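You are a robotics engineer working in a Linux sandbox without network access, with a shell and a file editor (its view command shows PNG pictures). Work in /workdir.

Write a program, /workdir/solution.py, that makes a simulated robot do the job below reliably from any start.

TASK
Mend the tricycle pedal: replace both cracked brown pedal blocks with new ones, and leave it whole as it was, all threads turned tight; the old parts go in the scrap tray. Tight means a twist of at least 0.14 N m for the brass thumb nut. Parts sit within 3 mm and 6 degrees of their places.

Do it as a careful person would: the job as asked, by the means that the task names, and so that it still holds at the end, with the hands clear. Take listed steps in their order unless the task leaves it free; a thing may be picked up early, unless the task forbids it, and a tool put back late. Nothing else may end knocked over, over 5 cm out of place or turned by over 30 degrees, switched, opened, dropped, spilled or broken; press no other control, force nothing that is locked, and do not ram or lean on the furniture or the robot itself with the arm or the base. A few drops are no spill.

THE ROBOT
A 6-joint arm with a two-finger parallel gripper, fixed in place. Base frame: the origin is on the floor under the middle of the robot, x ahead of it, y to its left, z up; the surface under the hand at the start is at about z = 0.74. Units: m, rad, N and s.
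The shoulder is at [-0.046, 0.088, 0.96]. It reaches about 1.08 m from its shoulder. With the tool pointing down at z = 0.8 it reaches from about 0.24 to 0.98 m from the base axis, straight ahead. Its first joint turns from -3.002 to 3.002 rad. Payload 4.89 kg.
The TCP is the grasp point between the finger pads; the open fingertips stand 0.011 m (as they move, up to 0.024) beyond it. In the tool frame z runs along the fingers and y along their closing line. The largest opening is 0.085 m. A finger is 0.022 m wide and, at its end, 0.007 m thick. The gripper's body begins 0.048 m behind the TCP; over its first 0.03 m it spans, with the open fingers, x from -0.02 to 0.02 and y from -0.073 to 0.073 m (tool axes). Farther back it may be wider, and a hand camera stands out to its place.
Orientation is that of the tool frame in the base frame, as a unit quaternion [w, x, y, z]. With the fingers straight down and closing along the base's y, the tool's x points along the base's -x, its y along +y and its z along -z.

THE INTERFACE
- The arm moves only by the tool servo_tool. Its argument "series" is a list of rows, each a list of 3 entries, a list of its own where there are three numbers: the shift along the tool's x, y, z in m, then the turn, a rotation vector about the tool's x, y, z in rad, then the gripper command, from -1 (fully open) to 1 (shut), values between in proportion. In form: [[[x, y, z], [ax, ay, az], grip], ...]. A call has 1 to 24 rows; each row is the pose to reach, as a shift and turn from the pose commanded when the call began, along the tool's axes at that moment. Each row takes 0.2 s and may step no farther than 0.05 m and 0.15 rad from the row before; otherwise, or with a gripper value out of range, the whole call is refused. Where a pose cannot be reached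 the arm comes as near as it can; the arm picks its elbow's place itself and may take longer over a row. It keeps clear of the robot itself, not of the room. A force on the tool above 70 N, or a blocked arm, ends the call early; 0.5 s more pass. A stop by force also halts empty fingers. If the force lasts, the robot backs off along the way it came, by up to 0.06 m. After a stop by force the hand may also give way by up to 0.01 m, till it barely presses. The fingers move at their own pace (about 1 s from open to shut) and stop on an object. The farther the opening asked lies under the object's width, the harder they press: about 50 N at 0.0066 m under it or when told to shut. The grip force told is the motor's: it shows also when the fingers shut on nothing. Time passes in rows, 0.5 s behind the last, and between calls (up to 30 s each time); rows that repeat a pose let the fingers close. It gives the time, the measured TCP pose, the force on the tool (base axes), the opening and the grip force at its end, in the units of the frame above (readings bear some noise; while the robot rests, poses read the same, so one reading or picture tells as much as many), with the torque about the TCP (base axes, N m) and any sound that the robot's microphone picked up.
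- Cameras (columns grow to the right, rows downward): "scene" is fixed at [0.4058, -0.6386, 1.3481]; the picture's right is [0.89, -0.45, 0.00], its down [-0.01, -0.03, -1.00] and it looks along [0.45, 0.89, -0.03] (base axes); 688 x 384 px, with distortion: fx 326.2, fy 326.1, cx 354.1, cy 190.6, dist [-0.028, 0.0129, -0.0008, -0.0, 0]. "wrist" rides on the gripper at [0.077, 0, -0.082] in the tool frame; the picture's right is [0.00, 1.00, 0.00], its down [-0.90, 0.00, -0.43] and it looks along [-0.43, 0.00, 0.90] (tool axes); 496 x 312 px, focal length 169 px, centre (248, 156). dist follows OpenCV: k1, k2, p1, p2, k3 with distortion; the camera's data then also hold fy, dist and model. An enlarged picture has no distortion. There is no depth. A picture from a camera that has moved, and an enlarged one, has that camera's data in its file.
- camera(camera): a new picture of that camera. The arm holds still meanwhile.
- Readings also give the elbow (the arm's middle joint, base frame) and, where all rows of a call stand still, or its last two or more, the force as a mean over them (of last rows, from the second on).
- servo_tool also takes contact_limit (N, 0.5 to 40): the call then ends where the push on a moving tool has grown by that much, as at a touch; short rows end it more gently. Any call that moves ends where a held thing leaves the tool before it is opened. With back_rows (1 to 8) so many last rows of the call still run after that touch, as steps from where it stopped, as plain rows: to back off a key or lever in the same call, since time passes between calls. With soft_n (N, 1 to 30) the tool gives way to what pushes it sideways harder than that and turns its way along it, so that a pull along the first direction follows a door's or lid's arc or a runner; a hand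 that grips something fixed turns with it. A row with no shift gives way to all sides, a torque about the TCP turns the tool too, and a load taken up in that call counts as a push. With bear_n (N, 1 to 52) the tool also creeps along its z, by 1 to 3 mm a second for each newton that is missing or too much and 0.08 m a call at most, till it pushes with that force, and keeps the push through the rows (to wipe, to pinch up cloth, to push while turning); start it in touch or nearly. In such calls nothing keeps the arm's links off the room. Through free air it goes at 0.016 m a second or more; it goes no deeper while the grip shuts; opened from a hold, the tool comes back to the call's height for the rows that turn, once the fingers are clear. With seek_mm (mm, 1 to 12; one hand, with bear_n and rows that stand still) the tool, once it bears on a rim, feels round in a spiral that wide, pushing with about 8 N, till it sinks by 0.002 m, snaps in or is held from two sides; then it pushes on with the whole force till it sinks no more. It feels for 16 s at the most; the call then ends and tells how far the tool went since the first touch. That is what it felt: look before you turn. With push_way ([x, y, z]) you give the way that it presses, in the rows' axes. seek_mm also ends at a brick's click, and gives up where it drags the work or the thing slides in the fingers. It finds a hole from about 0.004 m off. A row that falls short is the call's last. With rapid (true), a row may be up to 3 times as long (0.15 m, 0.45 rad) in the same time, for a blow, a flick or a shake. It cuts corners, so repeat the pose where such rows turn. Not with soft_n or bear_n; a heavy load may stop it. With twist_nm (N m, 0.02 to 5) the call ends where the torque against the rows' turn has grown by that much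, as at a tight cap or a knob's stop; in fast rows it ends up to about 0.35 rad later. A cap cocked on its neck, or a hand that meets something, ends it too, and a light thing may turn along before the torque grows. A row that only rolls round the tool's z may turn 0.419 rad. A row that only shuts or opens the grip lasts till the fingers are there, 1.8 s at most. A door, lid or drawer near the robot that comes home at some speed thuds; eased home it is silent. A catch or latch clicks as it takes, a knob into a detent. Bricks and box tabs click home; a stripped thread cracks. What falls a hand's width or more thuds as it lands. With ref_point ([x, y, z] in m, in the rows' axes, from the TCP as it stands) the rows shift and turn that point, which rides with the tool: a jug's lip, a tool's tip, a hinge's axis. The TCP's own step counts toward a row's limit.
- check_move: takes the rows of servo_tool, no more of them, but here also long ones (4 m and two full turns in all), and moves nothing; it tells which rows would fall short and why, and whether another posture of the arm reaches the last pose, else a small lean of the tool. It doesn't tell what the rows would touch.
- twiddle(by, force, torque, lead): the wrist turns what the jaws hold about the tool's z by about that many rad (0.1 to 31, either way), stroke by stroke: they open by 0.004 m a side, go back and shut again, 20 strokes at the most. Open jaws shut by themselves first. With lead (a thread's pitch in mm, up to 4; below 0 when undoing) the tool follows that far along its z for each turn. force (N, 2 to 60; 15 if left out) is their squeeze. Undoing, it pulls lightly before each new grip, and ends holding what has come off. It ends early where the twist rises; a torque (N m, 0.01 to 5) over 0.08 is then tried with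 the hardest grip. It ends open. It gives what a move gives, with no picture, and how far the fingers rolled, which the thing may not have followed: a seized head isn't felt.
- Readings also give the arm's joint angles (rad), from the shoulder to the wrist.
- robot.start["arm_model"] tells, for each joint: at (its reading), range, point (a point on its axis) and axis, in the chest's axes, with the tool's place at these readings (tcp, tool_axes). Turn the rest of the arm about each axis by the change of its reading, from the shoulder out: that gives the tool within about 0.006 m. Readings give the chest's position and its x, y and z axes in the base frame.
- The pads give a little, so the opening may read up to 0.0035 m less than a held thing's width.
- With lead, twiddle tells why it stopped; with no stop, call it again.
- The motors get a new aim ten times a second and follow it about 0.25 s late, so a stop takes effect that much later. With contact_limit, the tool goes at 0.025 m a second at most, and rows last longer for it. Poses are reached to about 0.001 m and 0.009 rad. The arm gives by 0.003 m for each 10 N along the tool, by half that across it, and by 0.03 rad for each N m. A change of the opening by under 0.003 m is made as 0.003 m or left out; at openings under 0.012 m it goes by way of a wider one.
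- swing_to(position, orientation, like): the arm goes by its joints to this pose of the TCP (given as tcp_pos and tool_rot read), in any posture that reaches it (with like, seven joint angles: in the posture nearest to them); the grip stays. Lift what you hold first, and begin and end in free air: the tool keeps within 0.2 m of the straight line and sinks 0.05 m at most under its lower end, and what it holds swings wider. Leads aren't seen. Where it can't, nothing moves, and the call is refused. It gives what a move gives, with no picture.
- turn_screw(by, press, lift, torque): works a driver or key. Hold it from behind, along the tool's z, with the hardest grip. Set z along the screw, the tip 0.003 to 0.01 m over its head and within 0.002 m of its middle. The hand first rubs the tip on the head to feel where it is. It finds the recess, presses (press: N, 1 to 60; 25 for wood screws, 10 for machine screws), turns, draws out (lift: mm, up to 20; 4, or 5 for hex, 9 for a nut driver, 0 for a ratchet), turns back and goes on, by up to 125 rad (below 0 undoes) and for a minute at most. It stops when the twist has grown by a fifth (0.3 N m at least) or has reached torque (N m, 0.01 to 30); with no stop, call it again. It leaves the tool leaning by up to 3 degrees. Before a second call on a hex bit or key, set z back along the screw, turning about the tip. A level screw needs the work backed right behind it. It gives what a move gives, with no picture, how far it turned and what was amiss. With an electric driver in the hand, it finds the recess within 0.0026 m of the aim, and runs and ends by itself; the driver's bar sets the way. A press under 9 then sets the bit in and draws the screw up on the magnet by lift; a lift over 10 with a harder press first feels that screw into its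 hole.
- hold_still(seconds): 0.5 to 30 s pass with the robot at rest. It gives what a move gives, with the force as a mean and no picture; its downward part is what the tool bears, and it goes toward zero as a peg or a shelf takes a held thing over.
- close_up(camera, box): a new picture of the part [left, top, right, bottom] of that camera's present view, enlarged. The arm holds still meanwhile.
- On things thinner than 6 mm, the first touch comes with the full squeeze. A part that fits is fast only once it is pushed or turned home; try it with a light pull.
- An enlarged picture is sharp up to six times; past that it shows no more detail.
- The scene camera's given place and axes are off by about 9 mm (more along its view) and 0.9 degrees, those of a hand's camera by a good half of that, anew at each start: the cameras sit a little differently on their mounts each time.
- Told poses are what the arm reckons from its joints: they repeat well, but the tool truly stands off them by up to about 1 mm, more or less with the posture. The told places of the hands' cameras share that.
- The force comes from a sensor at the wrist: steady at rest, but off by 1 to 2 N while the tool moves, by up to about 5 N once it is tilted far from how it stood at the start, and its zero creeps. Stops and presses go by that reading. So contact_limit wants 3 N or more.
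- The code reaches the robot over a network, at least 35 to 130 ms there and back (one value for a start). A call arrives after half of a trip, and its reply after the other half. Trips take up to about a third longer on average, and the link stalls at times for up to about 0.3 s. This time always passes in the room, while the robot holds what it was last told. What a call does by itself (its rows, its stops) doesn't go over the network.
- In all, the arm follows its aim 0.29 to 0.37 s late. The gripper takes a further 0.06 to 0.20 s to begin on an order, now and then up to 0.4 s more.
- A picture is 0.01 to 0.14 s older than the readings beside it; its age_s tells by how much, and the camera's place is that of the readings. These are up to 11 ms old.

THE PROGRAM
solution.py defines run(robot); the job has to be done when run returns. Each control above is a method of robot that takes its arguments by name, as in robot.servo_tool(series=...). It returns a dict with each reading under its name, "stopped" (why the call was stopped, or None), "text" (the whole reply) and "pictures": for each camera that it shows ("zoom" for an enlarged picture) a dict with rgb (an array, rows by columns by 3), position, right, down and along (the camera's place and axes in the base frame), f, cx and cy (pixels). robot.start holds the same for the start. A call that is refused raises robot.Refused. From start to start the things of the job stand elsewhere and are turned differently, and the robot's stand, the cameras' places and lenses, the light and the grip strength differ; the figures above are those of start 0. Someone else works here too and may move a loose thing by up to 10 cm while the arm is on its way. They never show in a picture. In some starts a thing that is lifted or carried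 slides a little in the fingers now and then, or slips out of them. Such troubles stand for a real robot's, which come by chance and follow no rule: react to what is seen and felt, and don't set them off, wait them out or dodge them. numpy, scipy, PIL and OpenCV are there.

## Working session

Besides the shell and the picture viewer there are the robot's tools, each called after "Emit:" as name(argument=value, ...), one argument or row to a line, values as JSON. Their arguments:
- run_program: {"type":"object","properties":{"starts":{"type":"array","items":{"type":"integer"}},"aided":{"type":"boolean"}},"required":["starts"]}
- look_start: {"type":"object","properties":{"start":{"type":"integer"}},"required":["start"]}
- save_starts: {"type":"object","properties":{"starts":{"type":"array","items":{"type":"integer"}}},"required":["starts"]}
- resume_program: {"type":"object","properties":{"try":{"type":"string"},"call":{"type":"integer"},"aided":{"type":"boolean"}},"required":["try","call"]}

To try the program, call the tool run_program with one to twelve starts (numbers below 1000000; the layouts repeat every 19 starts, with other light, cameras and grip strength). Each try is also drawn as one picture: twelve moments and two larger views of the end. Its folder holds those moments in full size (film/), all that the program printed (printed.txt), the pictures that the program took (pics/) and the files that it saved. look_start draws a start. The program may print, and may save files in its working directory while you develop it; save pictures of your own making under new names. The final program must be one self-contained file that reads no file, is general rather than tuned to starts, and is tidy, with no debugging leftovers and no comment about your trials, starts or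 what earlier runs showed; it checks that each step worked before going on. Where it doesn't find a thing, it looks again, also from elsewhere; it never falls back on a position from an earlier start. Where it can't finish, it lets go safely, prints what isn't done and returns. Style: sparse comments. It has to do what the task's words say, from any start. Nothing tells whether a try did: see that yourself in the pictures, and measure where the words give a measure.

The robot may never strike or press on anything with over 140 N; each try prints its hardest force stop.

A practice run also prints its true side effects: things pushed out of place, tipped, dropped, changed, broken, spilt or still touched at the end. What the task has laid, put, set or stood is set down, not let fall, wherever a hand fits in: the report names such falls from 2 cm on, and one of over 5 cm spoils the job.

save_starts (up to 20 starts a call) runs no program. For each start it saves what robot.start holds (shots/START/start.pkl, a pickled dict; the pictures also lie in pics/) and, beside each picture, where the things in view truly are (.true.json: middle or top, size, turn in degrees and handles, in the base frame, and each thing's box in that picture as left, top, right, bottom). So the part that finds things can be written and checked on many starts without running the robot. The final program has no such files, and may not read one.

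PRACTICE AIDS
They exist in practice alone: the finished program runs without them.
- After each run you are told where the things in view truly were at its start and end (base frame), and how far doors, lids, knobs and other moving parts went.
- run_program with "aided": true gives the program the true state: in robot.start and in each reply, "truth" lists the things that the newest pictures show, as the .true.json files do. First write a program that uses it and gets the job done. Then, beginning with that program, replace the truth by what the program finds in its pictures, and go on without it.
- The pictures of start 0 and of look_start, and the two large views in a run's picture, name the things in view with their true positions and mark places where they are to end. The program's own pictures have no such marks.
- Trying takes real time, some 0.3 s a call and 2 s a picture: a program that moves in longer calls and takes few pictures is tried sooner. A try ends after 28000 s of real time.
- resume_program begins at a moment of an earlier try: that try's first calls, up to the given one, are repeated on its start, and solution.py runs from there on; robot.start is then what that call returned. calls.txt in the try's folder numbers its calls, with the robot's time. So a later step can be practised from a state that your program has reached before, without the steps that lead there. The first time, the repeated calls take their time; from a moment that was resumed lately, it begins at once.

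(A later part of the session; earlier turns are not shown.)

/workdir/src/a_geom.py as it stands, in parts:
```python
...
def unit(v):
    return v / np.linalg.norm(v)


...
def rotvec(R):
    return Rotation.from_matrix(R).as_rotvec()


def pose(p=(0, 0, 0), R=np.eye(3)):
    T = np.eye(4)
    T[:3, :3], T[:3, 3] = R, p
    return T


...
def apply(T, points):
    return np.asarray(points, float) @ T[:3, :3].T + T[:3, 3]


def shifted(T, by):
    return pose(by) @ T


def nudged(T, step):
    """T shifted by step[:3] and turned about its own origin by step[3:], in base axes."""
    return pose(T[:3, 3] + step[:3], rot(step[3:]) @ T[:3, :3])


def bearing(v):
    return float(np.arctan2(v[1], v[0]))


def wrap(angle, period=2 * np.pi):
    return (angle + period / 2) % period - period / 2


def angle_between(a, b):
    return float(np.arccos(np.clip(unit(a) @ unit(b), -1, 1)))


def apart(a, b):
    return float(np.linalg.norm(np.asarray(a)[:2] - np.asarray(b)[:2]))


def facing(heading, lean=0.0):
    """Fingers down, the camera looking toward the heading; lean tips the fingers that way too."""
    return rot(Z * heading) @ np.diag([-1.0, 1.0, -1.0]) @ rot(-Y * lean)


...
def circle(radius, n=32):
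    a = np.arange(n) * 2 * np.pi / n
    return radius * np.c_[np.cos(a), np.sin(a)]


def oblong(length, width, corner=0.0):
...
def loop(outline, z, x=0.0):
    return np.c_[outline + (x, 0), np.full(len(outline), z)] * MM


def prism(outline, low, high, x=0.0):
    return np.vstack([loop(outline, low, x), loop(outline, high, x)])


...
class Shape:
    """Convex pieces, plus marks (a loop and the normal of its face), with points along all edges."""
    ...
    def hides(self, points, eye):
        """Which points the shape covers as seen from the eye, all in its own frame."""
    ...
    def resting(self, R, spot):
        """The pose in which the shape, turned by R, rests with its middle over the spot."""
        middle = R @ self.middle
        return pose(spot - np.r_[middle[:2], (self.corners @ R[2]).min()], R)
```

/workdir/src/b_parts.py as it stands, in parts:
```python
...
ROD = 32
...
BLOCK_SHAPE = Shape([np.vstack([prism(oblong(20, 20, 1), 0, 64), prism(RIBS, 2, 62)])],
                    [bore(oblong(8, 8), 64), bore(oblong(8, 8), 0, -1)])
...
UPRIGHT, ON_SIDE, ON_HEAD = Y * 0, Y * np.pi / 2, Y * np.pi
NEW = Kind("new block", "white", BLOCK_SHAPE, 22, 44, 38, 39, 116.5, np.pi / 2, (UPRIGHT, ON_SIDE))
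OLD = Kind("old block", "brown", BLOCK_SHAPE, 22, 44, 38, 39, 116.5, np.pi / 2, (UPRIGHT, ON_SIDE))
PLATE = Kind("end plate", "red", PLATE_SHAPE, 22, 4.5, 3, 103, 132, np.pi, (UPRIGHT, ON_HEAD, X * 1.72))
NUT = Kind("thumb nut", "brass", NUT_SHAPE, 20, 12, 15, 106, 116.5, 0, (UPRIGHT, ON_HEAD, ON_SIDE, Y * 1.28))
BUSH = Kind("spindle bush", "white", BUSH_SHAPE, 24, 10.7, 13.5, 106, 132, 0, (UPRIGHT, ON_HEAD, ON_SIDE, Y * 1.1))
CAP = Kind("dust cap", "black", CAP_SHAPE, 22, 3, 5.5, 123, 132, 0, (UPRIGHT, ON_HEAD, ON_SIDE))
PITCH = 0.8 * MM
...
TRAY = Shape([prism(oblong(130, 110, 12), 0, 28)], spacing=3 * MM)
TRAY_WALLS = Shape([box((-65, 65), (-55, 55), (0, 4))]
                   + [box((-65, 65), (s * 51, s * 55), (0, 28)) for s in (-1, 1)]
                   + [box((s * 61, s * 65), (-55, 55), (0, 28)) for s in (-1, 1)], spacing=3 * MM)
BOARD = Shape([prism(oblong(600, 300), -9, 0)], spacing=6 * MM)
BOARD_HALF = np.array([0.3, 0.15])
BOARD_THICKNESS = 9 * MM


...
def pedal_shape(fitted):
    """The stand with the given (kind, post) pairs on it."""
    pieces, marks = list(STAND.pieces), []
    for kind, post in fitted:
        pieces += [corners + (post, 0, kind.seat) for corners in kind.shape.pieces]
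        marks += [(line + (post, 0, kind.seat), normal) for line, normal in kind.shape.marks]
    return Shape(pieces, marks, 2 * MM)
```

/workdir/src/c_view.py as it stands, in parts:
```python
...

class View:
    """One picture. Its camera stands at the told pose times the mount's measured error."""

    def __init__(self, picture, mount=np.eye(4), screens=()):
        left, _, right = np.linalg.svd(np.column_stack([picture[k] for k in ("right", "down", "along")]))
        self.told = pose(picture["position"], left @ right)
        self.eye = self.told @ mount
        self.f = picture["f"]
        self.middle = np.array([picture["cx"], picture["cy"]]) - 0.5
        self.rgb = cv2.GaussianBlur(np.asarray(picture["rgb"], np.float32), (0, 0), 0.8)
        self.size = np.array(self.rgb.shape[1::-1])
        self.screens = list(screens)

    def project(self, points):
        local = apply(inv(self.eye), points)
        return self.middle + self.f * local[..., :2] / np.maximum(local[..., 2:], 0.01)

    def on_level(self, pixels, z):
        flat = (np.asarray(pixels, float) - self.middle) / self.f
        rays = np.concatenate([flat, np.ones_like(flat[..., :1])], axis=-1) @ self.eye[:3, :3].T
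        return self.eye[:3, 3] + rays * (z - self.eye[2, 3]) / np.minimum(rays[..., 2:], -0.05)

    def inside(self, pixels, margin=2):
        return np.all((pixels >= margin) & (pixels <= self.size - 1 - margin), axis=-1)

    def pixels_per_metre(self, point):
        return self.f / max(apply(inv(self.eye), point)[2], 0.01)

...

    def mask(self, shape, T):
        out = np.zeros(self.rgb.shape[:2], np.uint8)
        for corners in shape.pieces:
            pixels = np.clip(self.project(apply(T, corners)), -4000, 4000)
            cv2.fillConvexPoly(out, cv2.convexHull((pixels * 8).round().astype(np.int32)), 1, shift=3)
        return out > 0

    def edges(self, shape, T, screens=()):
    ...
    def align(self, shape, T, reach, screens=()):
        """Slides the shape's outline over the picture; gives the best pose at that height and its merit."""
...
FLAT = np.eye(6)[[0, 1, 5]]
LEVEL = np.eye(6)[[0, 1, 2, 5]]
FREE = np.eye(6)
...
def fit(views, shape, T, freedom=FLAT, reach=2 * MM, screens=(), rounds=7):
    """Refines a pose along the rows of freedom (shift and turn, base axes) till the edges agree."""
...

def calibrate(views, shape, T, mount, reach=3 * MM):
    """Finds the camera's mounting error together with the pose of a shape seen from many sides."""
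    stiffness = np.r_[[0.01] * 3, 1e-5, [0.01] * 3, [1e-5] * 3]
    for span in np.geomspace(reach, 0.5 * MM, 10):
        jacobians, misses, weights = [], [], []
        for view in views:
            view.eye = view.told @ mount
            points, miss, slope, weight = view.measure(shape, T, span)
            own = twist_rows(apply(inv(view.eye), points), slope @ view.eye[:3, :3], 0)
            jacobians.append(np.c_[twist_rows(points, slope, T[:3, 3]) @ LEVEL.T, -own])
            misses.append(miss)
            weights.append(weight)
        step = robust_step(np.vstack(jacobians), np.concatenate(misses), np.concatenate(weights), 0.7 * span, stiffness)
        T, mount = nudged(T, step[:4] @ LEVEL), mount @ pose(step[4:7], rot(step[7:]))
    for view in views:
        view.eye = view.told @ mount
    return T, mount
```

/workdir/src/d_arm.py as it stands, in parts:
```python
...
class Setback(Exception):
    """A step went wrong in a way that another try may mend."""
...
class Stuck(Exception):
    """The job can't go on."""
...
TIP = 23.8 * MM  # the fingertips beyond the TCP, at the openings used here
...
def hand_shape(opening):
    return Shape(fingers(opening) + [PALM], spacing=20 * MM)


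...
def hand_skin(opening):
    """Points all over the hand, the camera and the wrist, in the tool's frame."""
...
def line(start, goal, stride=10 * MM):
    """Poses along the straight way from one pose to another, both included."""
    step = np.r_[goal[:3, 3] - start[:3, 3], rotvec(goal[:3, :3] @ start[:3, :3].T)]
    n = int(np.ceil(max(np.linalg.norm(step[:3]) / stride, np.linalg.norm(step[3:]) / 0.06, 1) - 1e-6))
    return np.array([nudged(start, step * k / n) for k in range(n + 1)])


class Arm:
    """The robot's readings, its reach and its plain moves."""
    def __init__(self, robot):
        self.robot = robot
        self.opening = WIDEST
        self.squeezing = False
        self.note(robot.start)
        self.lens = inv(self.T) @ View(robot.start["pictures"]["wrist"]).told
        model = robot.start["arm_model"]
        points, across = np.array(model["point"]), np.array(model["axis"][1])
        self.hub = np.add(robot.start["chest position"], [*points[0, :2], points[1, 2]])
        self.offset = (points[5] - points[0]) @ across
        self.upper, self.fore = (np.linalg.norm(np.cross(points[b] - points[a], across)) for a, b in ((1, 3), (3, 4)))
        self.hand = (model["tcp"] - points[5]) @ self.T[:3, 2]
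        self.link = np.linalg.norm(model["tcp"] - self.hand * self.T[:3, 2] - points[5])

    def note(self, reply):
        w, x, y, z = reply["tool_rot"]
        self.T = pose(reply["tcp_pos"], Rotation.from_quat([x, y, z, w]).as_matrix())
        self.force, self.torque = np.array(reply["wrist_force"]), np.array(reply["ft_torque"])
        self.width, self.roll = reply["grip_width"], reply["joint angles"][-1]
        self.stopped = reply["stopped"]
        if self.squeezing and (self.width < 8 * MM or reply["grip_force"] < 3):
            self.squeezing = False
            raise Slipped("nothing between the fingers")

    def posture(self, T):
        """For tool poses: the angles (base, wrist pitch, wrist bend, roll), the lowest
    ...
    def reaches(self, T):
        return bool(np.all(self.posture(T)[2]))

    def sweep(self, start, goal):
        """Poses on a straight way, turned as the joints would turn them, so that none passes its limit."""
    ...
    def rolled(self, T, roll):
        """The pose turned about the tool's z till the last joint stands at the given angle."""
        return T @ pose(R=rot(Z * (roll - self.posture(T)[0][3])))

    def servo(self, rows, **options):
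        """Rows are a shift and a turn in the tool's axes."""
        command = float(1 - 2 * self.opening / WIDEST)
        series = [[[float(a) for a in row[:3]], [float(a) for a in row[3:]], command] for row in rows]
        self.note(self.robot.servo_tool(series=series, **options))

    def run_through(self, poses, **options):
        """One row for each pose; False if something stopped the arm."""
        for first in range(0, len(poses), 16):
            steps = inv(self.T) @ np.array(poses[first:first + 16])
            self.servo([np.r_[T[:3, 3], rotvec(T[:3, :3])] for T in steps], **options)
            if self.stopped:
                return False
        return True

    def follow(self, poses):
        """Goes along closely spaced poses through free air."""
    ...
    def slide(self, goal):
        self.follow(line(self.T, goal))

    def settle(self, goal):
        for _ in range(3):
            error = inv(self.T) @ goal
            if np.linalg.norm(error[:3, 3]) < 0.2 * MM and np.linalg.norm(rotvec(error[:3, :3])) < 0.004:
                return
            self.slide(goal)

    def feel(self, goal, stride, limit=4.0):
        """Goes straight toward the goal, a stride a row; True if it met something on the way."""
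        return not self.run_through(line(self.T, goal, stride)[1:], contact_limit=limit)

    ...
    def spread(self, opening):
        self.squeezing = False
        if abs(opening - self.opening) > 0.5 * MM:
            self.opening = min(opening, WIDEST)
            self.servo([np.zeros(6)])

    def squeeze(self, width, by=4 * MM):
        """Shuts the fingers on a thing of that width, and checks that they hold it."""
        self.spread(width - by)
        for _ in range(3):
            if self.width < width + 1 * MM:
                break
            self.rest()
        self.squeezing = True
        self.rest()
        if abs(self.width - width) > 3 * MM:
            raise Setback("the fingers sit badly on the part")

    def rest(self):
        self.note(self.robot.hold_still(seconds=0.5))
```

```bash
cd /workdir; python - <<'E'
s=open('src/b_parts.py').read()
s=s.replace('''BOARD = Shape([prism(oblong(600, 300), -9, 0)], spacing=6 * MM)
BOARD_HALF = np.array([0.3, 0.15])
''','')
open('src/b_parts.py','w').write(s)
s=open('src/d_arm.py').read()
s=s.replace("if abs(self.width - width) > 3 * MM:","if not -3.6 * MM < self.width - width < 2 * MM:")
open('src/d_arm.py','w').write(s)
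s=open('src/c_view.py').read()
s=s.replace('''        self.screens = list(screens)

''','''        self.screens = list(screens)
        red, green, blue = np.log(self.rgb + 6).transpose(2, 0, 1)
        self.tint = np.dstack([red - green, green - blue])
        self.light = (red + green + blue) / 3

''',1)
s=s.replace('''    def inside(self''','''    def floor(self, z):
        """Where each pixel's ray meets a level."""
        return self.on_level(np.dstack(np.meshgrid(*map(np.arange, self.size))), z)

    def inside(self''',1)
s=s.replace('''    def mask(self, shape, T):
        out = np.zeros(self.rgb.shape[:2], np.uint8)
        for corners in shape.pieces:
            pixels = np.clip(self.project(apply(T, corners)), -4000, 4000)
            cv2.fillConvexPoly(out, cv2.convexHull((pixels * 8).round().astype(np.int32)), 1, shift=3)
        return out > 0
''','''    def mask(self, things, grow=0):
        out = np.zeros(self.rgb.shape[:2], np.uint8)
        for shape, T in things:
            for corners in shape.pieces:
                pixels = np.clip(self.project(apply(T, corners)), -4000, 4000)
                cv2.fillConvexPoly(out, cv2.convexHull((pixels * 8).round().astype(np.int32)), 1, shift=3)
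        return cv2.dilate(out, disc(grow)) > 0

    def brightness(self, radius):
        """The light against that of the surroundings, on a log scale."""
        levels = np.clip(self.light * 45, 0, 255).astype(np.uint8)
        return self.light - cv2.medianBlur(levels, 2 * int(np.clip(radius, 2, 100)) + 1) / 45
''',1)
s=s.replace('''class View:''','''def disc(radius):
    return cv2.getStructuringElement(cv2.MORPH_ELLIPSE, (2 * int(round(radius)) + 1,) * 2)


def blobs(mask, join=1, least=4):
    """The mask's patches, largest first, with gaps of up to twice `join` pixels closed."""
    closed = cv2.morphologyEx(mask.astype(np.uint8), cv2.MORPH_CLOSE, disc(join))
    count, labels, stats, _ = cv2.connectedComponentsWithStats(closed)
    order = sorted(range(1, count), key=lambda k: -stats[k, 4])
    return [labels == k for k in order[:12] if stats[k, 4] >= least]


def pixels_of(mask):
    return np.argwhere(mask)[:, ::-1].astype(float)


def enclosing(points, z):
    """The smallest level rectangle round the points: its pose (x along the longer side) and half sides."""
    middle, sides, angle = cv2.minAreaRect((points[:, :2] / MM).astype(np.float32))
    turn = np.radians(angle) + (np.pi / 2 if sides[0] < sides[1] else 0)
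    return pose((*np.multiply(middle, MM), z), rot(Z * turn)), np.sort(sides)[::-1] * MM / 2


class View:''',1)
open('src/c_view.py','w').write(s)
E
cat > src/e_bench.py <<'E'


# ---------------------------------------------------------------- the bench

class Part:
    """A part sits on the pedal at a post (its offset along the plate), or lies at T, or is lost."""

    def __init__(self, kind, post=None):
        self.kind, self.post = kind, post
        self.T = self.last_seen = None


class Relief:
    """The heights of everything round the pedal, on a grid."""
    CELL, CELLS = 2 * MM, 800

    def __init__(self, middle, ground, things, spread):
        self.corner = middle[:2] - self.CELL * self.CELLS / 2
        heights = np.full((self.CELLS, self.CELLS), ground, np.float32)
        pieces = [apply(T, corners) for shape, T in things for corners in shape.pieces]
        for points in sorted(pieces, key=lambda points: points[:, 2].max()):
            outline = cv2.convexHull(((points[:, :2] - self.corner) / self.CELL * 8).round().astype(np.int32))
            cv2.fillConvexPoly(heights, outline, max(float(points[:, 2].max()), ground), shift=3)
        self.heights = cv2.dilate(heights, disc(spread / self.CELL))

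    def under(self, points):
        cells = np.clip(((points[..., :2] - self.corner) / self.CELL).round().astype(int), 0, self.CELLS - 1)
        return self.heights[cells[..., 1], cells[..., 0]]

    def gaps(self, poses, points):
        """For each pose, how high the lowest of the points that ride with it stands over the relief."""
        placed = points @ poses[:, :3, :3].transpose(0, 2, 1) + poses[:, None, :3, 3]
        return (placed[..., 2] - self.under(placed)).min(axis=1)


class Bench:
    """What is known of the things on the table."""

    def __init__(self):
        self.stand = self.tray = self.board = None
        self.board_half = self.board_shape = self.backdrop = None
        self.parts = []
        self.taken_spots = []

    @property
    def level(self):
        return self.stand[2, 3]

    def set_board(self, T, half):
        """The hand keeps off a slope behind the board, where the leaflet leans."""
        self.board, self.board_half = T, half
        x, y = half / MM
        self.board_shape = Shape([prism(oblong(2 * x, 2 * y), -BOARD_THICKNESS / MM, 0)], spacing=0.1)
        self.backdrop = Shape([box((-x - 50, x + 50), (y + 10 + 12 * k, y + 400), (0, 24 * (k + 1)))
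                               for k in range(12)], spacing=0.1)

    def on_board(self, points, margin=0.0):
        return np.all(np.abs(apply(inv(self.board), points)[..., :2]) <= self.board_half - margin, axis=-1)

    def in_range(self, points):
        """Where a loose part may have got to: on the board, or on the table before and beside it."""
        x, y, _ = np.moveaxis(apply(inv(self.board), points), -1, 0)
        return (np.abs(x) < self.board_half[0] + 0.2) & (y > -self.board_half[1] - 0.25) & (y < self.board_half[1] + 0.012)

    def in_tray(self, point, margin=0.0):
        return bool(np.all(np.abs(apply(inv(self.tray), point)[:2]) < TRAY_HALF - margin))

    def levels(self, point, doubt):
        """The heights on which a thing near the point may lie."""
        found = []
        if not self.on_board(point, doubt):
            found.append(self.level - BOARD_THICKNESS)
        if self.on_board(point, -doubt):
            found.append(self.level)
        if np.all(np.abs(apply(inv(self.stand), point)[:2]) < STAND_HALF + doubt):
            found.append(self.level + STAND_FOOT)
        if self.tray is not None and self.in_tray(point, -doubt):
            found.append(self.level + TRAY_FLOOR)
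        return found

    def seat(self, kind, post):
        return self.stand @ pose((post, 0, kind.seat))

    def pedal(self):
        return pedal_shape(tuple((part.kind, part.post) for part in self.parts if part.post is not None))

    def loose(self, but=None):
        return [(part.kind.shape, part.T) for part in self.parts if part.T is not None and part is not but]

    def things(self, but=None):
        things = [(self.pedal(), self.stand)] + self.loose(but)
        return things if self.tray is None else things + [(TRAY_WALLS, self.tray)]

    def relief(self, spread, but=None, least=-BOARD_THICKNESS):
        things = self.things(but)
        if self.board is not None:
            things += [(self.board_shape, self.board), (self.backdrop, self.board)]
        return Relief(self.stand[:3, 3], self.level + least, things, spread)

    def free_spots(self, radius, near, but=None):
        """Places on the bare board with that much room round them, the nearest first."""
        grid = np.stack(np.meshgrid(*(np.arange(-half, half, 0.015) for half in self.board_half), [0]), -1)
        spots = apply(self.board, grid.reshape(-1, 3))
        spots = spots[self.on_board(spots, radius) & (self.relief(radius, but).under(spots) < self.level + MM)]
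        spots = [spot for spot in spots if all(apart(spot, taken) > radius for taken in self.taken_spots)]
        return sorted(spots, key=lambda spot: apart(spot, near))


def taut(heights):
    """The lowest arch that passes over all the heights."""
    index = np.arange(len(heights))
    hull = ConvexHull(np.r_[np.c_[index, heights], [[0, -9], [index[-1], -9]]])
    top = np.sort(hull.vertices[hull.vertices < len(heights)])
    return np.interp(index, top, heights[top])


def backed_off(tool, by):
    return tool @ pose(-Z * by)


class Pilot:
    """Takes the hand, and the part in it, safely over the bench."""
    CLEARANCE, CRUISE = 15 * MM, 55 * MM
    SIGHT = unit(np.array([-0.4, 0, 1]))  # from the camera, past the fingertips

    def __init__(self, arm, bench):
        self.arm, self.bench = arm, bench
        self.held = self.grip = None  # the part in the hand, and its pose in the tool's frame

    def outward(self, point):
        return bearing(point - self.arm.hub)

    def airway(self):
        return self.bench.relief(10 * MM, self.held, self.CRUISE)

    def body(self):
        skin = hand_skin(round(max(self.arm.opening, self.arm.width), 3))
        return skin if self.held is None else np.vstack([skin, apply(self.grip, self.held.kind.shape.points[::5])])

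    def route(self, start, goal, airway):
        """Three legs (up, over and down), or None where the arm can't follow them."""
        poses = self.arm.sweep(start, goal)
        poses[:, 2, 3] = taut(poses[:, 2, 3] + np.maximum(self.CLEARANCE - airway.gaps(poses, self.body()), 0))
        if not self.arm.reaches(poses[1:]):
            return None
        over = np.concatenate([poses[:1]] + [line(a, b)[1:] for a, b in zip(poses, poses[1:])])
        return [line(start, poses[0]), over, line(poses[-1], goal)]

    def plan(self, goal):
        start, airway = self.arm.T, self.airway()
        legs = self.route(start, goal, airway)
        for T in (start, goal):
            if legs is None:
                via = shifted(T, 0.12 * unit((self.arm.hub - T[:3, 3]) * (1, 1, 0)))
                first, second = self.route(start, via, airway), self.route(via, goal, airway)
                legs = first + second if first and second else None
        return legs

    def travel(self, goal):
        legs = self.plan(goal)
        if legs is None:
            raise Setback("no way for the arm")
        for leg in legs:
            if len(leg) > 2 or np.abs(leg[-1] - leg[0]).max() > 1.5 * MM:
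                self.arm.follow(leg)
        if np.linalg.norm(self.arm.T[:3, 3] - goal[:3, 3]) > 6 * MM:
            raise Setback("the arm fell short")

    def vantage(self, target, distance, heading, lean=0.0):
        R = facing(heading, lean)
        return pose(target - R @ (self.arm.lens[:3, 3] + distance * self.SIGHT), R)

    def visit(self, target, distance, heading):
        """Brings the camera to where it sees the target from about that far and that side."""
        airway, (pedal, stand) = self.airway(), self.bench.things()[0]
        options = itertools.product((0, 0.04, 0.08), (0, 0.3, 0.6), np.arange(-6, 7) * 0.5)
        for further, lean, turn in sorted(options, key=lambda o: 12 * o[0] + o[1] + abs(o[2])):
            T = self.vantage(target, distance + further, heading + turn, lean)
            if not self.arm.reaches(T) or airway.gaps(T[None], self.body())[0] < 0:
                continue
            near, eye = apply(inv(stand), [target, apply(T, self.arm.lens[:3, 3])])
            hidden = apart(target, stand[:3, 3]) > 0.015 and pedal.hides(near[None], eye)[0]
            if not hidden and self.plan(T):
                self.travel(T)
                return heading + turn
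        raise Setback("no place to look from")

    def hover(self, tool, relief, opening):
        """The pose from which to go straight in to the tool pose, or None if that way isn't free."""
        rise = max(self.bench.level + self.CRUISE + self.CLEARANCE - apply(tool, Z * TIP)[2], 45 * MM)
        start = backed_off(tool, rise)
        if not self.arm.reaches(np.array([start, tool])):
            return None
        if min(self.arm.posture(tool)[1] - self.bench.level - 0.03,
               relief.gaps(line(start, tool), hand_skin(round(opening, 3))).min()) < 0.5 * MM:
            return None
        return start
E
python - <<'E'
s=open('/workdir/src/b_parts.py').read()
s=s.replace("BOARD_THICKNESS = 9 * MM\n","""STAND_HALF, STAND_FOOT, PEDAL_TOP = np.array([60, 40]) * MM, 20 * MM, 139 * MM
TRAY_HALF, TRAY_FLOOR = np.array([61, 51]) * MM, 4 * MM
BOARD_THICKNESS = 9 * MM
TABLE = 0.74
POSTS = (-ROD * MM, ROD * MM)
""")
open('/workdir/src/b_parts.py','w').write(s)
E
cat > src/f_scout.py <<'E'


# ---------------------------------------------------------------- looking

WOOD_OVER_GREY = np.array([0.17, 0.27])


def wooden(view, wood):
    off = view.tint - wood
    return (np.abs(off[..., 0]) < 0.14) & (off[..., 1] > -0.13) & (off[..., 1] < 0.2)


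def stand_hints(view, level):
    """Where green patches of the stand's size lie amid wood, each with that wood's tint."""
    greyish = (np.abs(view.tint - (0.02, 0.06)) < (0.1, 0.14)).all(-1) & (view.light > 4.2)
    if greyish.sum() < 200:
        return []
    grey = np.median(view.tint[greyish], axis=0)
    warm, yellow = (view.tint - grey).transpose(2, 0, 1)
    green = (warm < -0.07) & (warm > -0.33) & (yellow > 0.02) & (view.light > 3.6)
    wood = wooden(view, grey + WOOD_OVER_GREY) & (view.light > 4.2)
    found = []
    for patch in blobs(green, 0.015 * view.f / (view.eye[2, 3] - level), 30):
        stand, half = enclosing(view.on_level(pixels_of(patch), level + STAND_FOOT), level)
        rim = np.vstack([loop(oblong(170, 130, 60), 0), loop(oblong(200, 160, 75), 0)])
        rim = view.project(apply(stand, rim))
        column, row = rim[view.inside(rim)].round().astype(int).T
        amid = wood[row, column]
        if 0.035 < half[0] < 0.1 and 0.015 < half[1] < 0.08 and amid.sum() > 0.35 * len(rim):
            found.append((amid.sum(), stand, np.median(view.tint[row, column][amid], axis=0)))
    return [hint[1:] for hint in sorted(found, key=lambda hint: -hint[0])]


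def best_fit(views, shape, guesses, reach, screens=(), freedom=FLAT):
    """Tries the guessed poses on the first picture; gives the best of them refined on all, and its support."""
    tried = sorted((views[0].align(shape, T, reach, screens) for T in guesses), key=lambda found: -found[1])
    fits = [fit(views, shape, T, freedom, 3 * MM, screens) for T, _ in tried[:4]]
    return max(((T, backing(views, shape, T, screens)) for T in fits), key=lambda found: found[1])


def backing(views, shape, T, screens=()):
    return float(np.mean([view.support(shape, T, screens) for view in views]))


def turned(T, angles):
    return [nudged(T, np.r_[0, 0, 0, Z * angle]) for angle in angles]


class Scout:
    """Finds things with the hand's camera and keeps the bench up to date."""
    SURE = 0.42

    def __init__(self, pilot):
        self.pilot, self.arm, self.bench = pilot, pilot.arm, pilot.bench
        self.whole = View(self.arm.robot.start["pictures"]["wrist"])
        self.mount = np.eye(4)
        self.wood = None

    def snap(self, point=None, span=None):
        """A whole picture, or one enlarged to show `span` metres round the point."""
        if point is None:
            picture = self.arm.robot.camera(camera="wrist")["pictures"]["wrist"]
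        else:
            frame = self.whole
            frame.eye = self.arm.T @ self.arm.lens @ self.mount
            size = frame.size * np.clip(span * frame.pixels_per_metre(point) / frame.size[1], 1 / 6, 1)
            corner = np.clip(frame.project(point) - size / 2, 0, frame.size - size)
            window = [int(round(a)) for a in (*corner, *(corner + size))]
            picture = self.arm.robot.close_up(camera="wrist", box=window)["pictures"]["zoom"]
        return View(picture, self.mount, [(hand_shape(round(self.arm.width, 3)), self.arm.T)])

    def load(self):
        held = self.pilot.held
        return [] if held is None else [(held.kind.shape, self.arm.T @ self.pilot.grip)]

    # the pedal

    def glide(self, goal):
        self.arm.follow(line(self.arm.T, shifted(self.arm.T, Z * max(goal[2, 3] - self.arm.T[2, 3], 0))))
        self.arm.follow(self.arm.sweep(self.arm.T, goal))

    def find_pedal(self):
        """Scans from high up, turning to both sides, and looks closer at what resembles the stand."""
        bench, home = self.bench, self.pilot.outward(self.arm.T[:3, 3])
        level = TABLE + BOARD_THICKNESS if bench.stand is None else bench.level
        for radius, turn in itertools.product((0.55, 0.68), (0, 0.55, -0.55, 1.1, -1.1)):
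            spot = self.arm.hub * (1, 1, 0) + radius * rot(Z * (home + turn))[:, 0] + Z * (level + 0.36)
            T = pose(spot, facing(home + turn))
            if not self.arm.reaches(T):
                continue
            self.glide(T)
            for stand, wood in stand_hints(self.snap(), level)[:2]:
                middle = stand[:3, 3] + Z * 0.06
                self.glide(self.pilot.vantage(middle, 0.36, self.pilot.outward(middle)))
                view = self.snap(middle, 0.24)
                guesses = turned(stand, np.arange(18 if bench.stand is None else 36) * np.pi / 18)
                stand, support = best_fit([view], bench.pedal(), guesses, 0.04, self.load(), LEVEL)
                if support > self.SURE:
                    stand[2, 3] = level
                    bench.stand, self.wood = stand, wood
                    return
        raise Stuck("the pedal isn't in sight")

    def circle_pedal(self, stops, distance):
        """Yields pictures of the pedal from those sides (a turn from its length, and a lean) that the arm gets to."""
        for turn, lean in stops:
            stand = self.bench.stand
            middle = apply(stand, Z * 0.1)
            outward = self.pilot.outward(middle)
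            broadside = outward + wrap(bearing(stand[:3, 1]) - outward, np.pi)
            T = self.pilot.vantage(middle, distance, broadside + turn, lean)
            if self.arm.reaches(T) and self.pilot.plan(T):
                self.pilot.travel(T)
                yield self.snap(middle - Z * 0.02, 0.17)

    def calibrate(self):
        """Measures the camera's place on the hand, and the pedal's on the table, from several sides."""
        bench, shape = self.bench, self.bench.pedal()
        views, rows, places = [], [np.c_[np.zeros((3, 3)), 0.05 * np.eye(3)]], [np.zeros(3)]
        stops = [(0, 0), (0, 0.6), (1.57, 0), (1.57, 0.45), (2.5, 0), (-1.57, 0), (-1.57, 0.45), (-2.5, 0)]
        for view in self.circle_pedal(stops, 0.2):
            T, support = best_fit([view], shape, turned(bench.stand, (0, -0.07, 0.07)), 0.03, freedom=LEVEL)
            if support > self.SURE - 0.1:
                views.append(view)
                rows.append(np.c_[np.eye(3), -view.told[:3, :3]])
                places.append(T[:3, 3] - view.told[:3, :3] @ self.mount[:3, 3])
                both = np.linalg.lstsq(np.vstack(rows), np.concatenate(places), rcond=None)[0]
                bench.stand, self.mount = pose(both[:3], T[:3, :3]), pose(both[3:])
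        if len(views) < 4:
            raise Setback("too few clear pictures of the pedal")
        bench.stand, self.mount = calibrate(views, shape, bench.stand, self.mount)
        if backing(views, shape, bench.stand) < self.SURE:
            raise Setback("the pictures of the pedal don't agree")

    def pedal_in_place(self):
        """Looks at the pedal from where the hand is. If it has moved, measures it anew and says False."""
        bench, shape = self.bench, self.bench.pedal()
        view = self.snap(apply(bench.stand, Z * 0.07), 0.17)
        T = fit([view], shape, bench.stand, FLAT, 2 * MM, self.load())
        drift = np.abs(apply(T, np.outer(POSTS, X)) - apply(bench.stand, np.outer(POSTS, X))).max()
        if drift < 0.6 * MM and view.support(shape, T, self.load()) > self.SURE:
            return True
        self.remeasure_pedal()
        return False

    def remeasure_pedal(self):
        bench, shape = self.bench, self.bench.pedal()
        for _ in range(2):
            views = list(self.circle_pedal([(1.57, 0), (0, 0), (-1.57, 0)], 0.22))
            stand, support = best_fit(views, shape, turned(bench.stand, (0, -0.1, 0.1)), 0.02)
            if support > self.SURE:
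                bench.stand = stand
                return
            self.find_pedal()
        raise Stuck("the pedal can't be measured")

    # the board and the tray

    def survey(self):
        bench, views, wood = self.bench, [], []
        outward = self.pilot.outward(bench.stand[:3, 3])
        broadside = outward + wrap(bearing(bench.stand[:3, 1]) - outward, np.pi)
        for along in (-0.12, 0.12):
            self.pilot.visit(apply(bench.stand, X * along) + 0.08 * rot(Z * broadside)[:, 0], 0.42, broadside)
            view = self.snap()
            floor = view.floor(bench.level)
            bare = wooden(view, self.wood) & (view.brightness(60) > -0.5) & ~view.mask(view.screens, 3)
            nearby = np.linalg.norm(floor - bench.stand[:3, 3], axis=2) < 0.15
            patch = max(blobs(cv2.morphologyEx(bare.astype(np.uint8), cv2.MORPH_OPEN, disc(1))),
                        key=lambda patch: (patch & nearby).sum())
            self.wood = np.median(view.tint[patch], axis=0)
            views.append(view)
            wood.append(floor[patch])
        board, half = enclosing(np.vstack(wood), bench.level)
        bench.set_board(board if board[:3, 1] @ (board[:3, 3] - self.arm.hub) > 0 else board @ pose(R=rot(Z * np.pi)), half)
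        self.find_tray(views)

    def lookouts(self, near):
        """Yields whole pictures of the bench: first round the given place, then farther off, then from other sides."""
        x, y = self.bench.board_half
        spots = apply(self.bench.board, [(a * x, b * y, 0) for a in (-0.9, 0, 0.9) for b in (0.3, -1.2)])
        spots = [np.r_[near[:2], self.bench.level]] + sorted(spots, key=lambda spot: apart(spot, near))
        for turn, spot in [(0, spots[0]), (1.6, spots[0])] + list(itertools.product((0, -1.6, 1.6), spots[1:])):
            try:
                self.pilot.visit(spot, 0.27, self.pilot.outward(spot) + turn)
            except Slipped:
                raise
            except Setback:
                continue
            yield self.snap()

    def find_tray(self, views=()):
        bench = self.bench
        near, bench.tray = (bench.stand if bench.tray is None else bench.tray)[:3, 3], None
        for view in itertools.chain(views, self.lookouts(near)):
            floor = view.floor(bench.level)
            odd = np.where(bench.on_board(floor, 4 * MM), ~wooden(view, self.wood), np.abs(view.brightness(70)) > 0.25)
            odd &= bench.in_range(floor) & ~view.mask(view.screens + bench.things() + self.load(), 4)
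            for patch in blobs(odd, 2, 200):
                tray, half = enclosing(view.on_level(pixels_of(patch), bench.level + 0.015), bench.level)
                if np.all(np.abs(half - TRAY_HALF) < 0.03):
                    self.pilot.visit(tray[:3, 3], 0.25, self.pilot.outward(tray[:3, 3]))
                    if self.see_tray(turned(tray, (0, np.pi / 2))):
                        return
        raise Stuck("the scrap tray isn't in sight")

    def see_tray(self, guesses):
        view = self.snap(guesses[0][:3, 3], 0.2)
        tray, support = best_fit([view], TRAY, guesses, 0.02, self.load() + self.bench.loose())
        if support > self.SURE:
            self.bench.tray = tray
        return support > self.SURE

    # loose parts

    def coloured(self, view, colour, scale):
        warm, yellow = (view.tint - self.wood).transpose(2, 0, 1)
        bright = view.brightness(0.06 * scale)
        if colour == "white":
            on_wood = self.bench.on_board(view.floor(self.bench.level), 4 * MM)
            return (yellow < -0.12) & (warm < -0.04) & (warm > -0.26) & (bright > np.where(on_wood, -0.6, 0.2))
        if colour == "black":
            return (bright < -0.55) & (yellow < -0.12)
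        if colour == "brown":
            return (bright < -0.5) & (yellow > -0.16) & (warm > -0.1) & (warm < 0.25)
        if colour == "red":
            return (warm > 0.2) & (yellow < 0.1)
        return (yellow > 0.22) | ((bright > 0.35) & (yellow > -0.12))

    def hints(self, view, part):
        """Places where the picture shows a patch of the part's colour and about its size."""
        bench, shape = self.bench, part.kind.shape
        floor = view.floor(bench.level)
        scale = view.pixels_per_metre(floor[len(floor) // 2, floor.shape[1] // 2])
        mask = self.coloured(view, part.kind.colour, scale) & bench.in_range(floor)
        mask &= ~view.mask(view.screens + bench.loose(part), 2 * MM * scale + 1)
        known = view.mask([(bench.pedal(), bench.stand), (TRAY, bench.tray)], 3 * MM * scale + 1)
        sides = np.sort(np.ptp(shape.corners, axis=0))
        found = []
        for rank, region in enumerate((mask & ~known, mask & known)):
            for patch in blobs(region, 2 * MM * scale):
                point = view.on_level(pixels_of(patch).mean(0), bench.level + sides[0] / 2)
                share = patch.sum() / view.pixels_per_metre(point) ** 2 / (sides[1] * sides[2])
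                if 0.12 < share < 3:
                    found.append((rank + abs(np.log(share)) / 3, point))
        return [point for _, point in sorted(found, key=lambda hint: hint[0])]

    def shows(self, views, part, T):
        """How well the pictures back the part at T: by its edges, and only if the colour is right."""
        shape, screens = part.kind.shape, self.bench.things(part)
        shares = []
        for view in views:
            inside = view.mask([(shape, T)]) & ~view.mask(view.screens)
            colour = self.coloured(view, part.kind.colour, view.pixels_per_metre(T[:3, 3]))
            shares.append((colour & inside).sum() / (inside.sum() + 1))
        return backing(views, shape, T, screens) * min(1.0, max(shares) / 0.25)

    def identify(self, part, point):
        """Looks closely from two sides and works out how the part lies there, if it does."""
        kind, screens = part.kind, self.bench.things(part)
        heading = self.pilot.visit(point, 0.18, self.pilot.outward(point) + 0.6)
        views = [self.snap(point, 0.13)]
        point = min(self.hints(views[0], part) + [point + 0.04 * X], key=lambda hint: apart(hint, point))
        guesses = []
        for R, level in itertools.product(kind.rests, self.bench.levels(point, 0.02)):
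            period = kind.period if abs(R[2, 2]) > 0.99 else np.pi if kind.shape is BLOCK_SHAPE else 2 * np.pi
            for yaw in np.arange(0, max(period, 0.1), np.pi / 16):
                T = kind.shape.resting(rot(Z * yaw) @ R, np.r_[point[:2], level])
                middle = apply(T, kind.shape.middle)
                guesses.append(shifted(T, views[0].on_level(views[0].project(point), middle[2]) - middle))
        tried = sorted((views[0].align(kind.shape, T, 0.02, screens) for T in guesses), key=lambda found: -found[1])
        poses = [fit(views, kind.shape, T, FLAT, 3 * MM, screens) for T, _ in tried[:10]]
        best = max(poses, key=lambda T: self.shows(views, part, T))
        if self.shows(views, part, best) < self.SURE - 0.12:
            return False
        point = apply(best, kind.shape.middle)
        self.pilot.visit(point, 0.18, heading - 1.3)
        views.append(self.snap(point, 0.11))
        best = max((fit(views, kind.shape, T, FLAT, 4 * MM, screens) for T in poses),
                   key=lambda T: self.shows(views, part, T))
        askew = fit(views, kind.shape, best, FREE, 4 * MM, screens, 12)
        if self.shows(views, part, askew) > self.shows(views, part, best) + 0.08:
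            best = askew
        if self.shows(views, part, best) < self.SURE:
            return False
        part.T = best
        return True

    def search(self, part):
        part.T, tried = None, []
        near = self.bench.stand[:3, 3] if part.last_seen is None else part.last_seen
        for view in self.lookouts(near):
            for point in self.hints(view, part)[:3]:
                if sum(apart(point, old) < 0.02 for old in tried) < 2:
                    tried.append(point)
                    if self.identify(part, point):
                        return
        raise Stuck(f"the {part.kind.name} isn't in sight")

    def refine(self, part):
        """Measures a loose part from where the hand is; False if it isn't where it was."""
        shape, screens = part.kind.shape, self.bench.things(part)
        middle = apply(part.T, shape.middle)
        view = self.snap(middle, 0.03 + np.ptp(shape.corners, axis=0).max())
        slid = view.align(shape, part.T, 8 * MM, screens)[0]
        best = max((fit([view], shape, T, FLAT, 2 * MM, screens) for T in (part.T, slid)),
                   key=lambda T: view.support(shape, T, screens))
        if self.shows([view], part, best) < self.SURE:
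            part.T, part.last_seen = None, middle
            return False
        part.T = best
        return True

    def is_bare(self, spot, radius):
        view = self.snap(spot, 2.6 * radius)
        scale = view.pixels_per_metre(spot)
        region = np.linalg.norm(view.floor(spot[2]) - spot, axis=2) < radius
        region &= ~view.mask(view.screens + self.load() + self.bench.things(), 4 * MM * scale)
        odd = (np.abs(view.tint - self.wood) > (0.18, 0.22)).any(-1) | (np.abs(view.brightness(8 * MM * scale)) > 0.3)
        return (odd & region).sum() / scale ** 2 < 10 * MM ** 2

    def sight_load(self):
        """The held part's pose in the tool's frame as the camera sees it, and the support for that."""
        (shape, T), = self.load()
        view = self.snap(apply(T, shape.middle), 0.03 + np.ptp(shape.corners, axis=0).max())
        x, y, z = self.arm.T[:3, :3].T
        freedom = np.array([[*x, 0, 0, 0], [*z, 0, 0, 0], [0, 0, 0, *y]])
        T = fit([view], shape, T, freedom, 3 * MM, rounds=10)
        return inv(self.arm.T) @ T, view.support(shape, T)
E
cat > src/g_job.py <<'E'


# ---------------------------------------------------------------- the job

PLAY = 14 * MM  # how much wider than a part the fingers open to take it
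LEANS = (0, 0.3, -0.3, 0.5, -0.5, 0.65, -0.65, 0.79, -0.79, 0.92, -0.92, 1.07, -1.07)
STROKE = 2.78  # the last joint rolls between this and its negative
TIGHT = 0.22  # N m


def upright(T):
    return T[2, 2] > 0.97


def from_above(kind, T, heading):
    return pose(apply(T, Z * kind.hold) + Z * TIP, facing(heading))


def lowest_finger(tool):
    return apply(tool, [(x * 11 * MM, 0, TIP) for x in (-1, 1)])[:, 2].min()


class Fitter:
    """The handling of single parts."""

    def __init__(self, robot):
        self.arm, self.bench = Arm(robot), Bench()
        self.pilot = Pilot(self.arm, self.bench)
        self.scout = Scout(self.pilot)

    # taking hold

    def grips(self, part):
        """Yields each free way to grip a loose part: the tool pose, its hover and the width across."""
        kind, T = part.kind, part.T
        relief = self.bench.relief(2 * MM, part)
        if abs(T[2, 2]) > 0.97:
            sides = [(bearing(T[:3, 0]) + turn, kind.width, kind.waist)
                     for turn in np.arange(0, 6.2, kind.period or np.pi / 8)]
        else:
            sides = [(bearing(T[:3, 2]) + turn, kind.width, kind.waist) for turn in (0, np.pi)]
            if kind.shape is BLOCK_SHAPE:
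                sides += [(bearing(T[:3, 2]) + turn, kind.height, kind.height / 2) for turn in (np.pi / 2, -np.pi / 2)]
        floor = apply(T, kind.shape.corners)[:, 2].min()
        now = bearing(-self.arm.T[:3, 0])
        for lean in LEANS:
            for heading, width, waist in sorted(sides, key=lambda side: abs(wrap(side[0] - now))):
                if upright(T) and lean == 0:
                    tool = from_above(kind, T, heading)
                else:
                    tool = backed_off(pose(apply(T, Z * waist), facing(heading, lean)), TIP - 8 * MM)
                    tool = shifted(tool, Z * max(floor + 1.5 * MM - lowest_finger(tool), 0))
                hover = self.pilot.hover(tool, relief, width + PLAY)
                if hover is not None:
                    yield tool, hover, width

    def close_on(self, part, T, tool, width):
        """Goes in from the hover and grips the part, which is at T."""
        arm = self.arm
        if arm.feel(tool, 4 * MM, 5):
            raise Setback("the fingers met something on the way in")
        arm.settle(tool)
        self.pilot.held, self.pilot.grip = part, inv(arm.T) @ T
        self.pilot.grip[1, 3] = (inv(tool) @ T)[1, 3]
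        part.T = None
        arm.squeeze(width)

    def pick(self, part, tool, hover, width):
        """Takes a loose part up; False if a last look shows that it has moved."""
        self.arm.spread(width + PLAY)
        self.pilot.travel(hover)
        before = part.T
        if not self.scout.refine(part):
            return False
        change = part.T @ inv(before)
        if apart(apply(change, tool[:3, 3]), tool[:3, 3]) > 5 * MM:
            return False
        self.arm.slide(change @ hover)
        self.close_on(part, part.T, change @ tool, width)
        self.arm.slide(shifted(self.arm.T, Z * 0.012))
        return True

    def fetch(self, part):
        """Ends with a loose part held upright from above, after setting it up and nearer where need be."""
        for _ in range(8):
            if part.T is None:
                self.scout.search(part)
            grip = next(self.grips(part), None)
            if grip and upright(part.T) and grip[0][2, 2] < -0.999:
                if self.pick(part, *grip):
                    return
            else:
                self.restage(part)
        raise Setback(f"no good hold on the {part.kind.name}")

    def turnings(self, part):
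        """Yields grips, each with an attitude nearer to upright that the part can then be given."""
        tilt = angle_between(part.T[:3, 2], Z)
        wanted = tilt if tilt < 2.2 else tilt - np.pi / 2
        options = []
        for grip in self.grips(part):
            tool = grip[0]
            for R in (rot(sign * wanted * tool[:3, 1]) for sign in (1, -1)):
                steepness = min(-tool[2, 2], -(R @ tool[:3, 2])[2])
                if abs(angle_between(R @ part.T[:3, 2], Z) - (tilt - wanted)) < 0.05 and steepness > 0.45:
                    options.append((steepness, grip, R @ part.T[:3, :3]))
        return [option[1:] for option in sorted(options, key=lambda option: -option[0])]

    def restage(self, part):
        """Moves a part to a free spot, turning it toward upright, or else so that it can be turned next."""
        spots = self.parking(part)
        for grip, R in self.turnings(part):
            hold = inv(grip[0]) @ part.T
            if next(self.berths(part, hold, grip[2], R, spots[:4]), None):
                if self.pick(part, *grip):
                    self.park(part, R)
                return

        def can_go_on(T):
            trial = Part(part.kind)
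            trial.T = T
            return upright(T) or len(self.turnings(trial)) > 0

        R = part.T[:3, :3]
        for grip in self.grips(part):
            if any(can_go_on(berth[0]) for berth in self.berths(part, inv(grip[0]) @ part.T, grip[2], R, spots[:2])):
                if self.pick(part, *grip):
                    self.park(part, R, can_go_on)
                return
        raise Stuck(f"the {part.kind.name} lies where the hand can't get at it")

    # setting down

    def room(self, part):
        return max(np.ptp(part.kind.shape.corners, axis=0).max() / 2, 0.02) + 0.012

    def parking(self, part):
        near = self.bench.stand[:3, 3]
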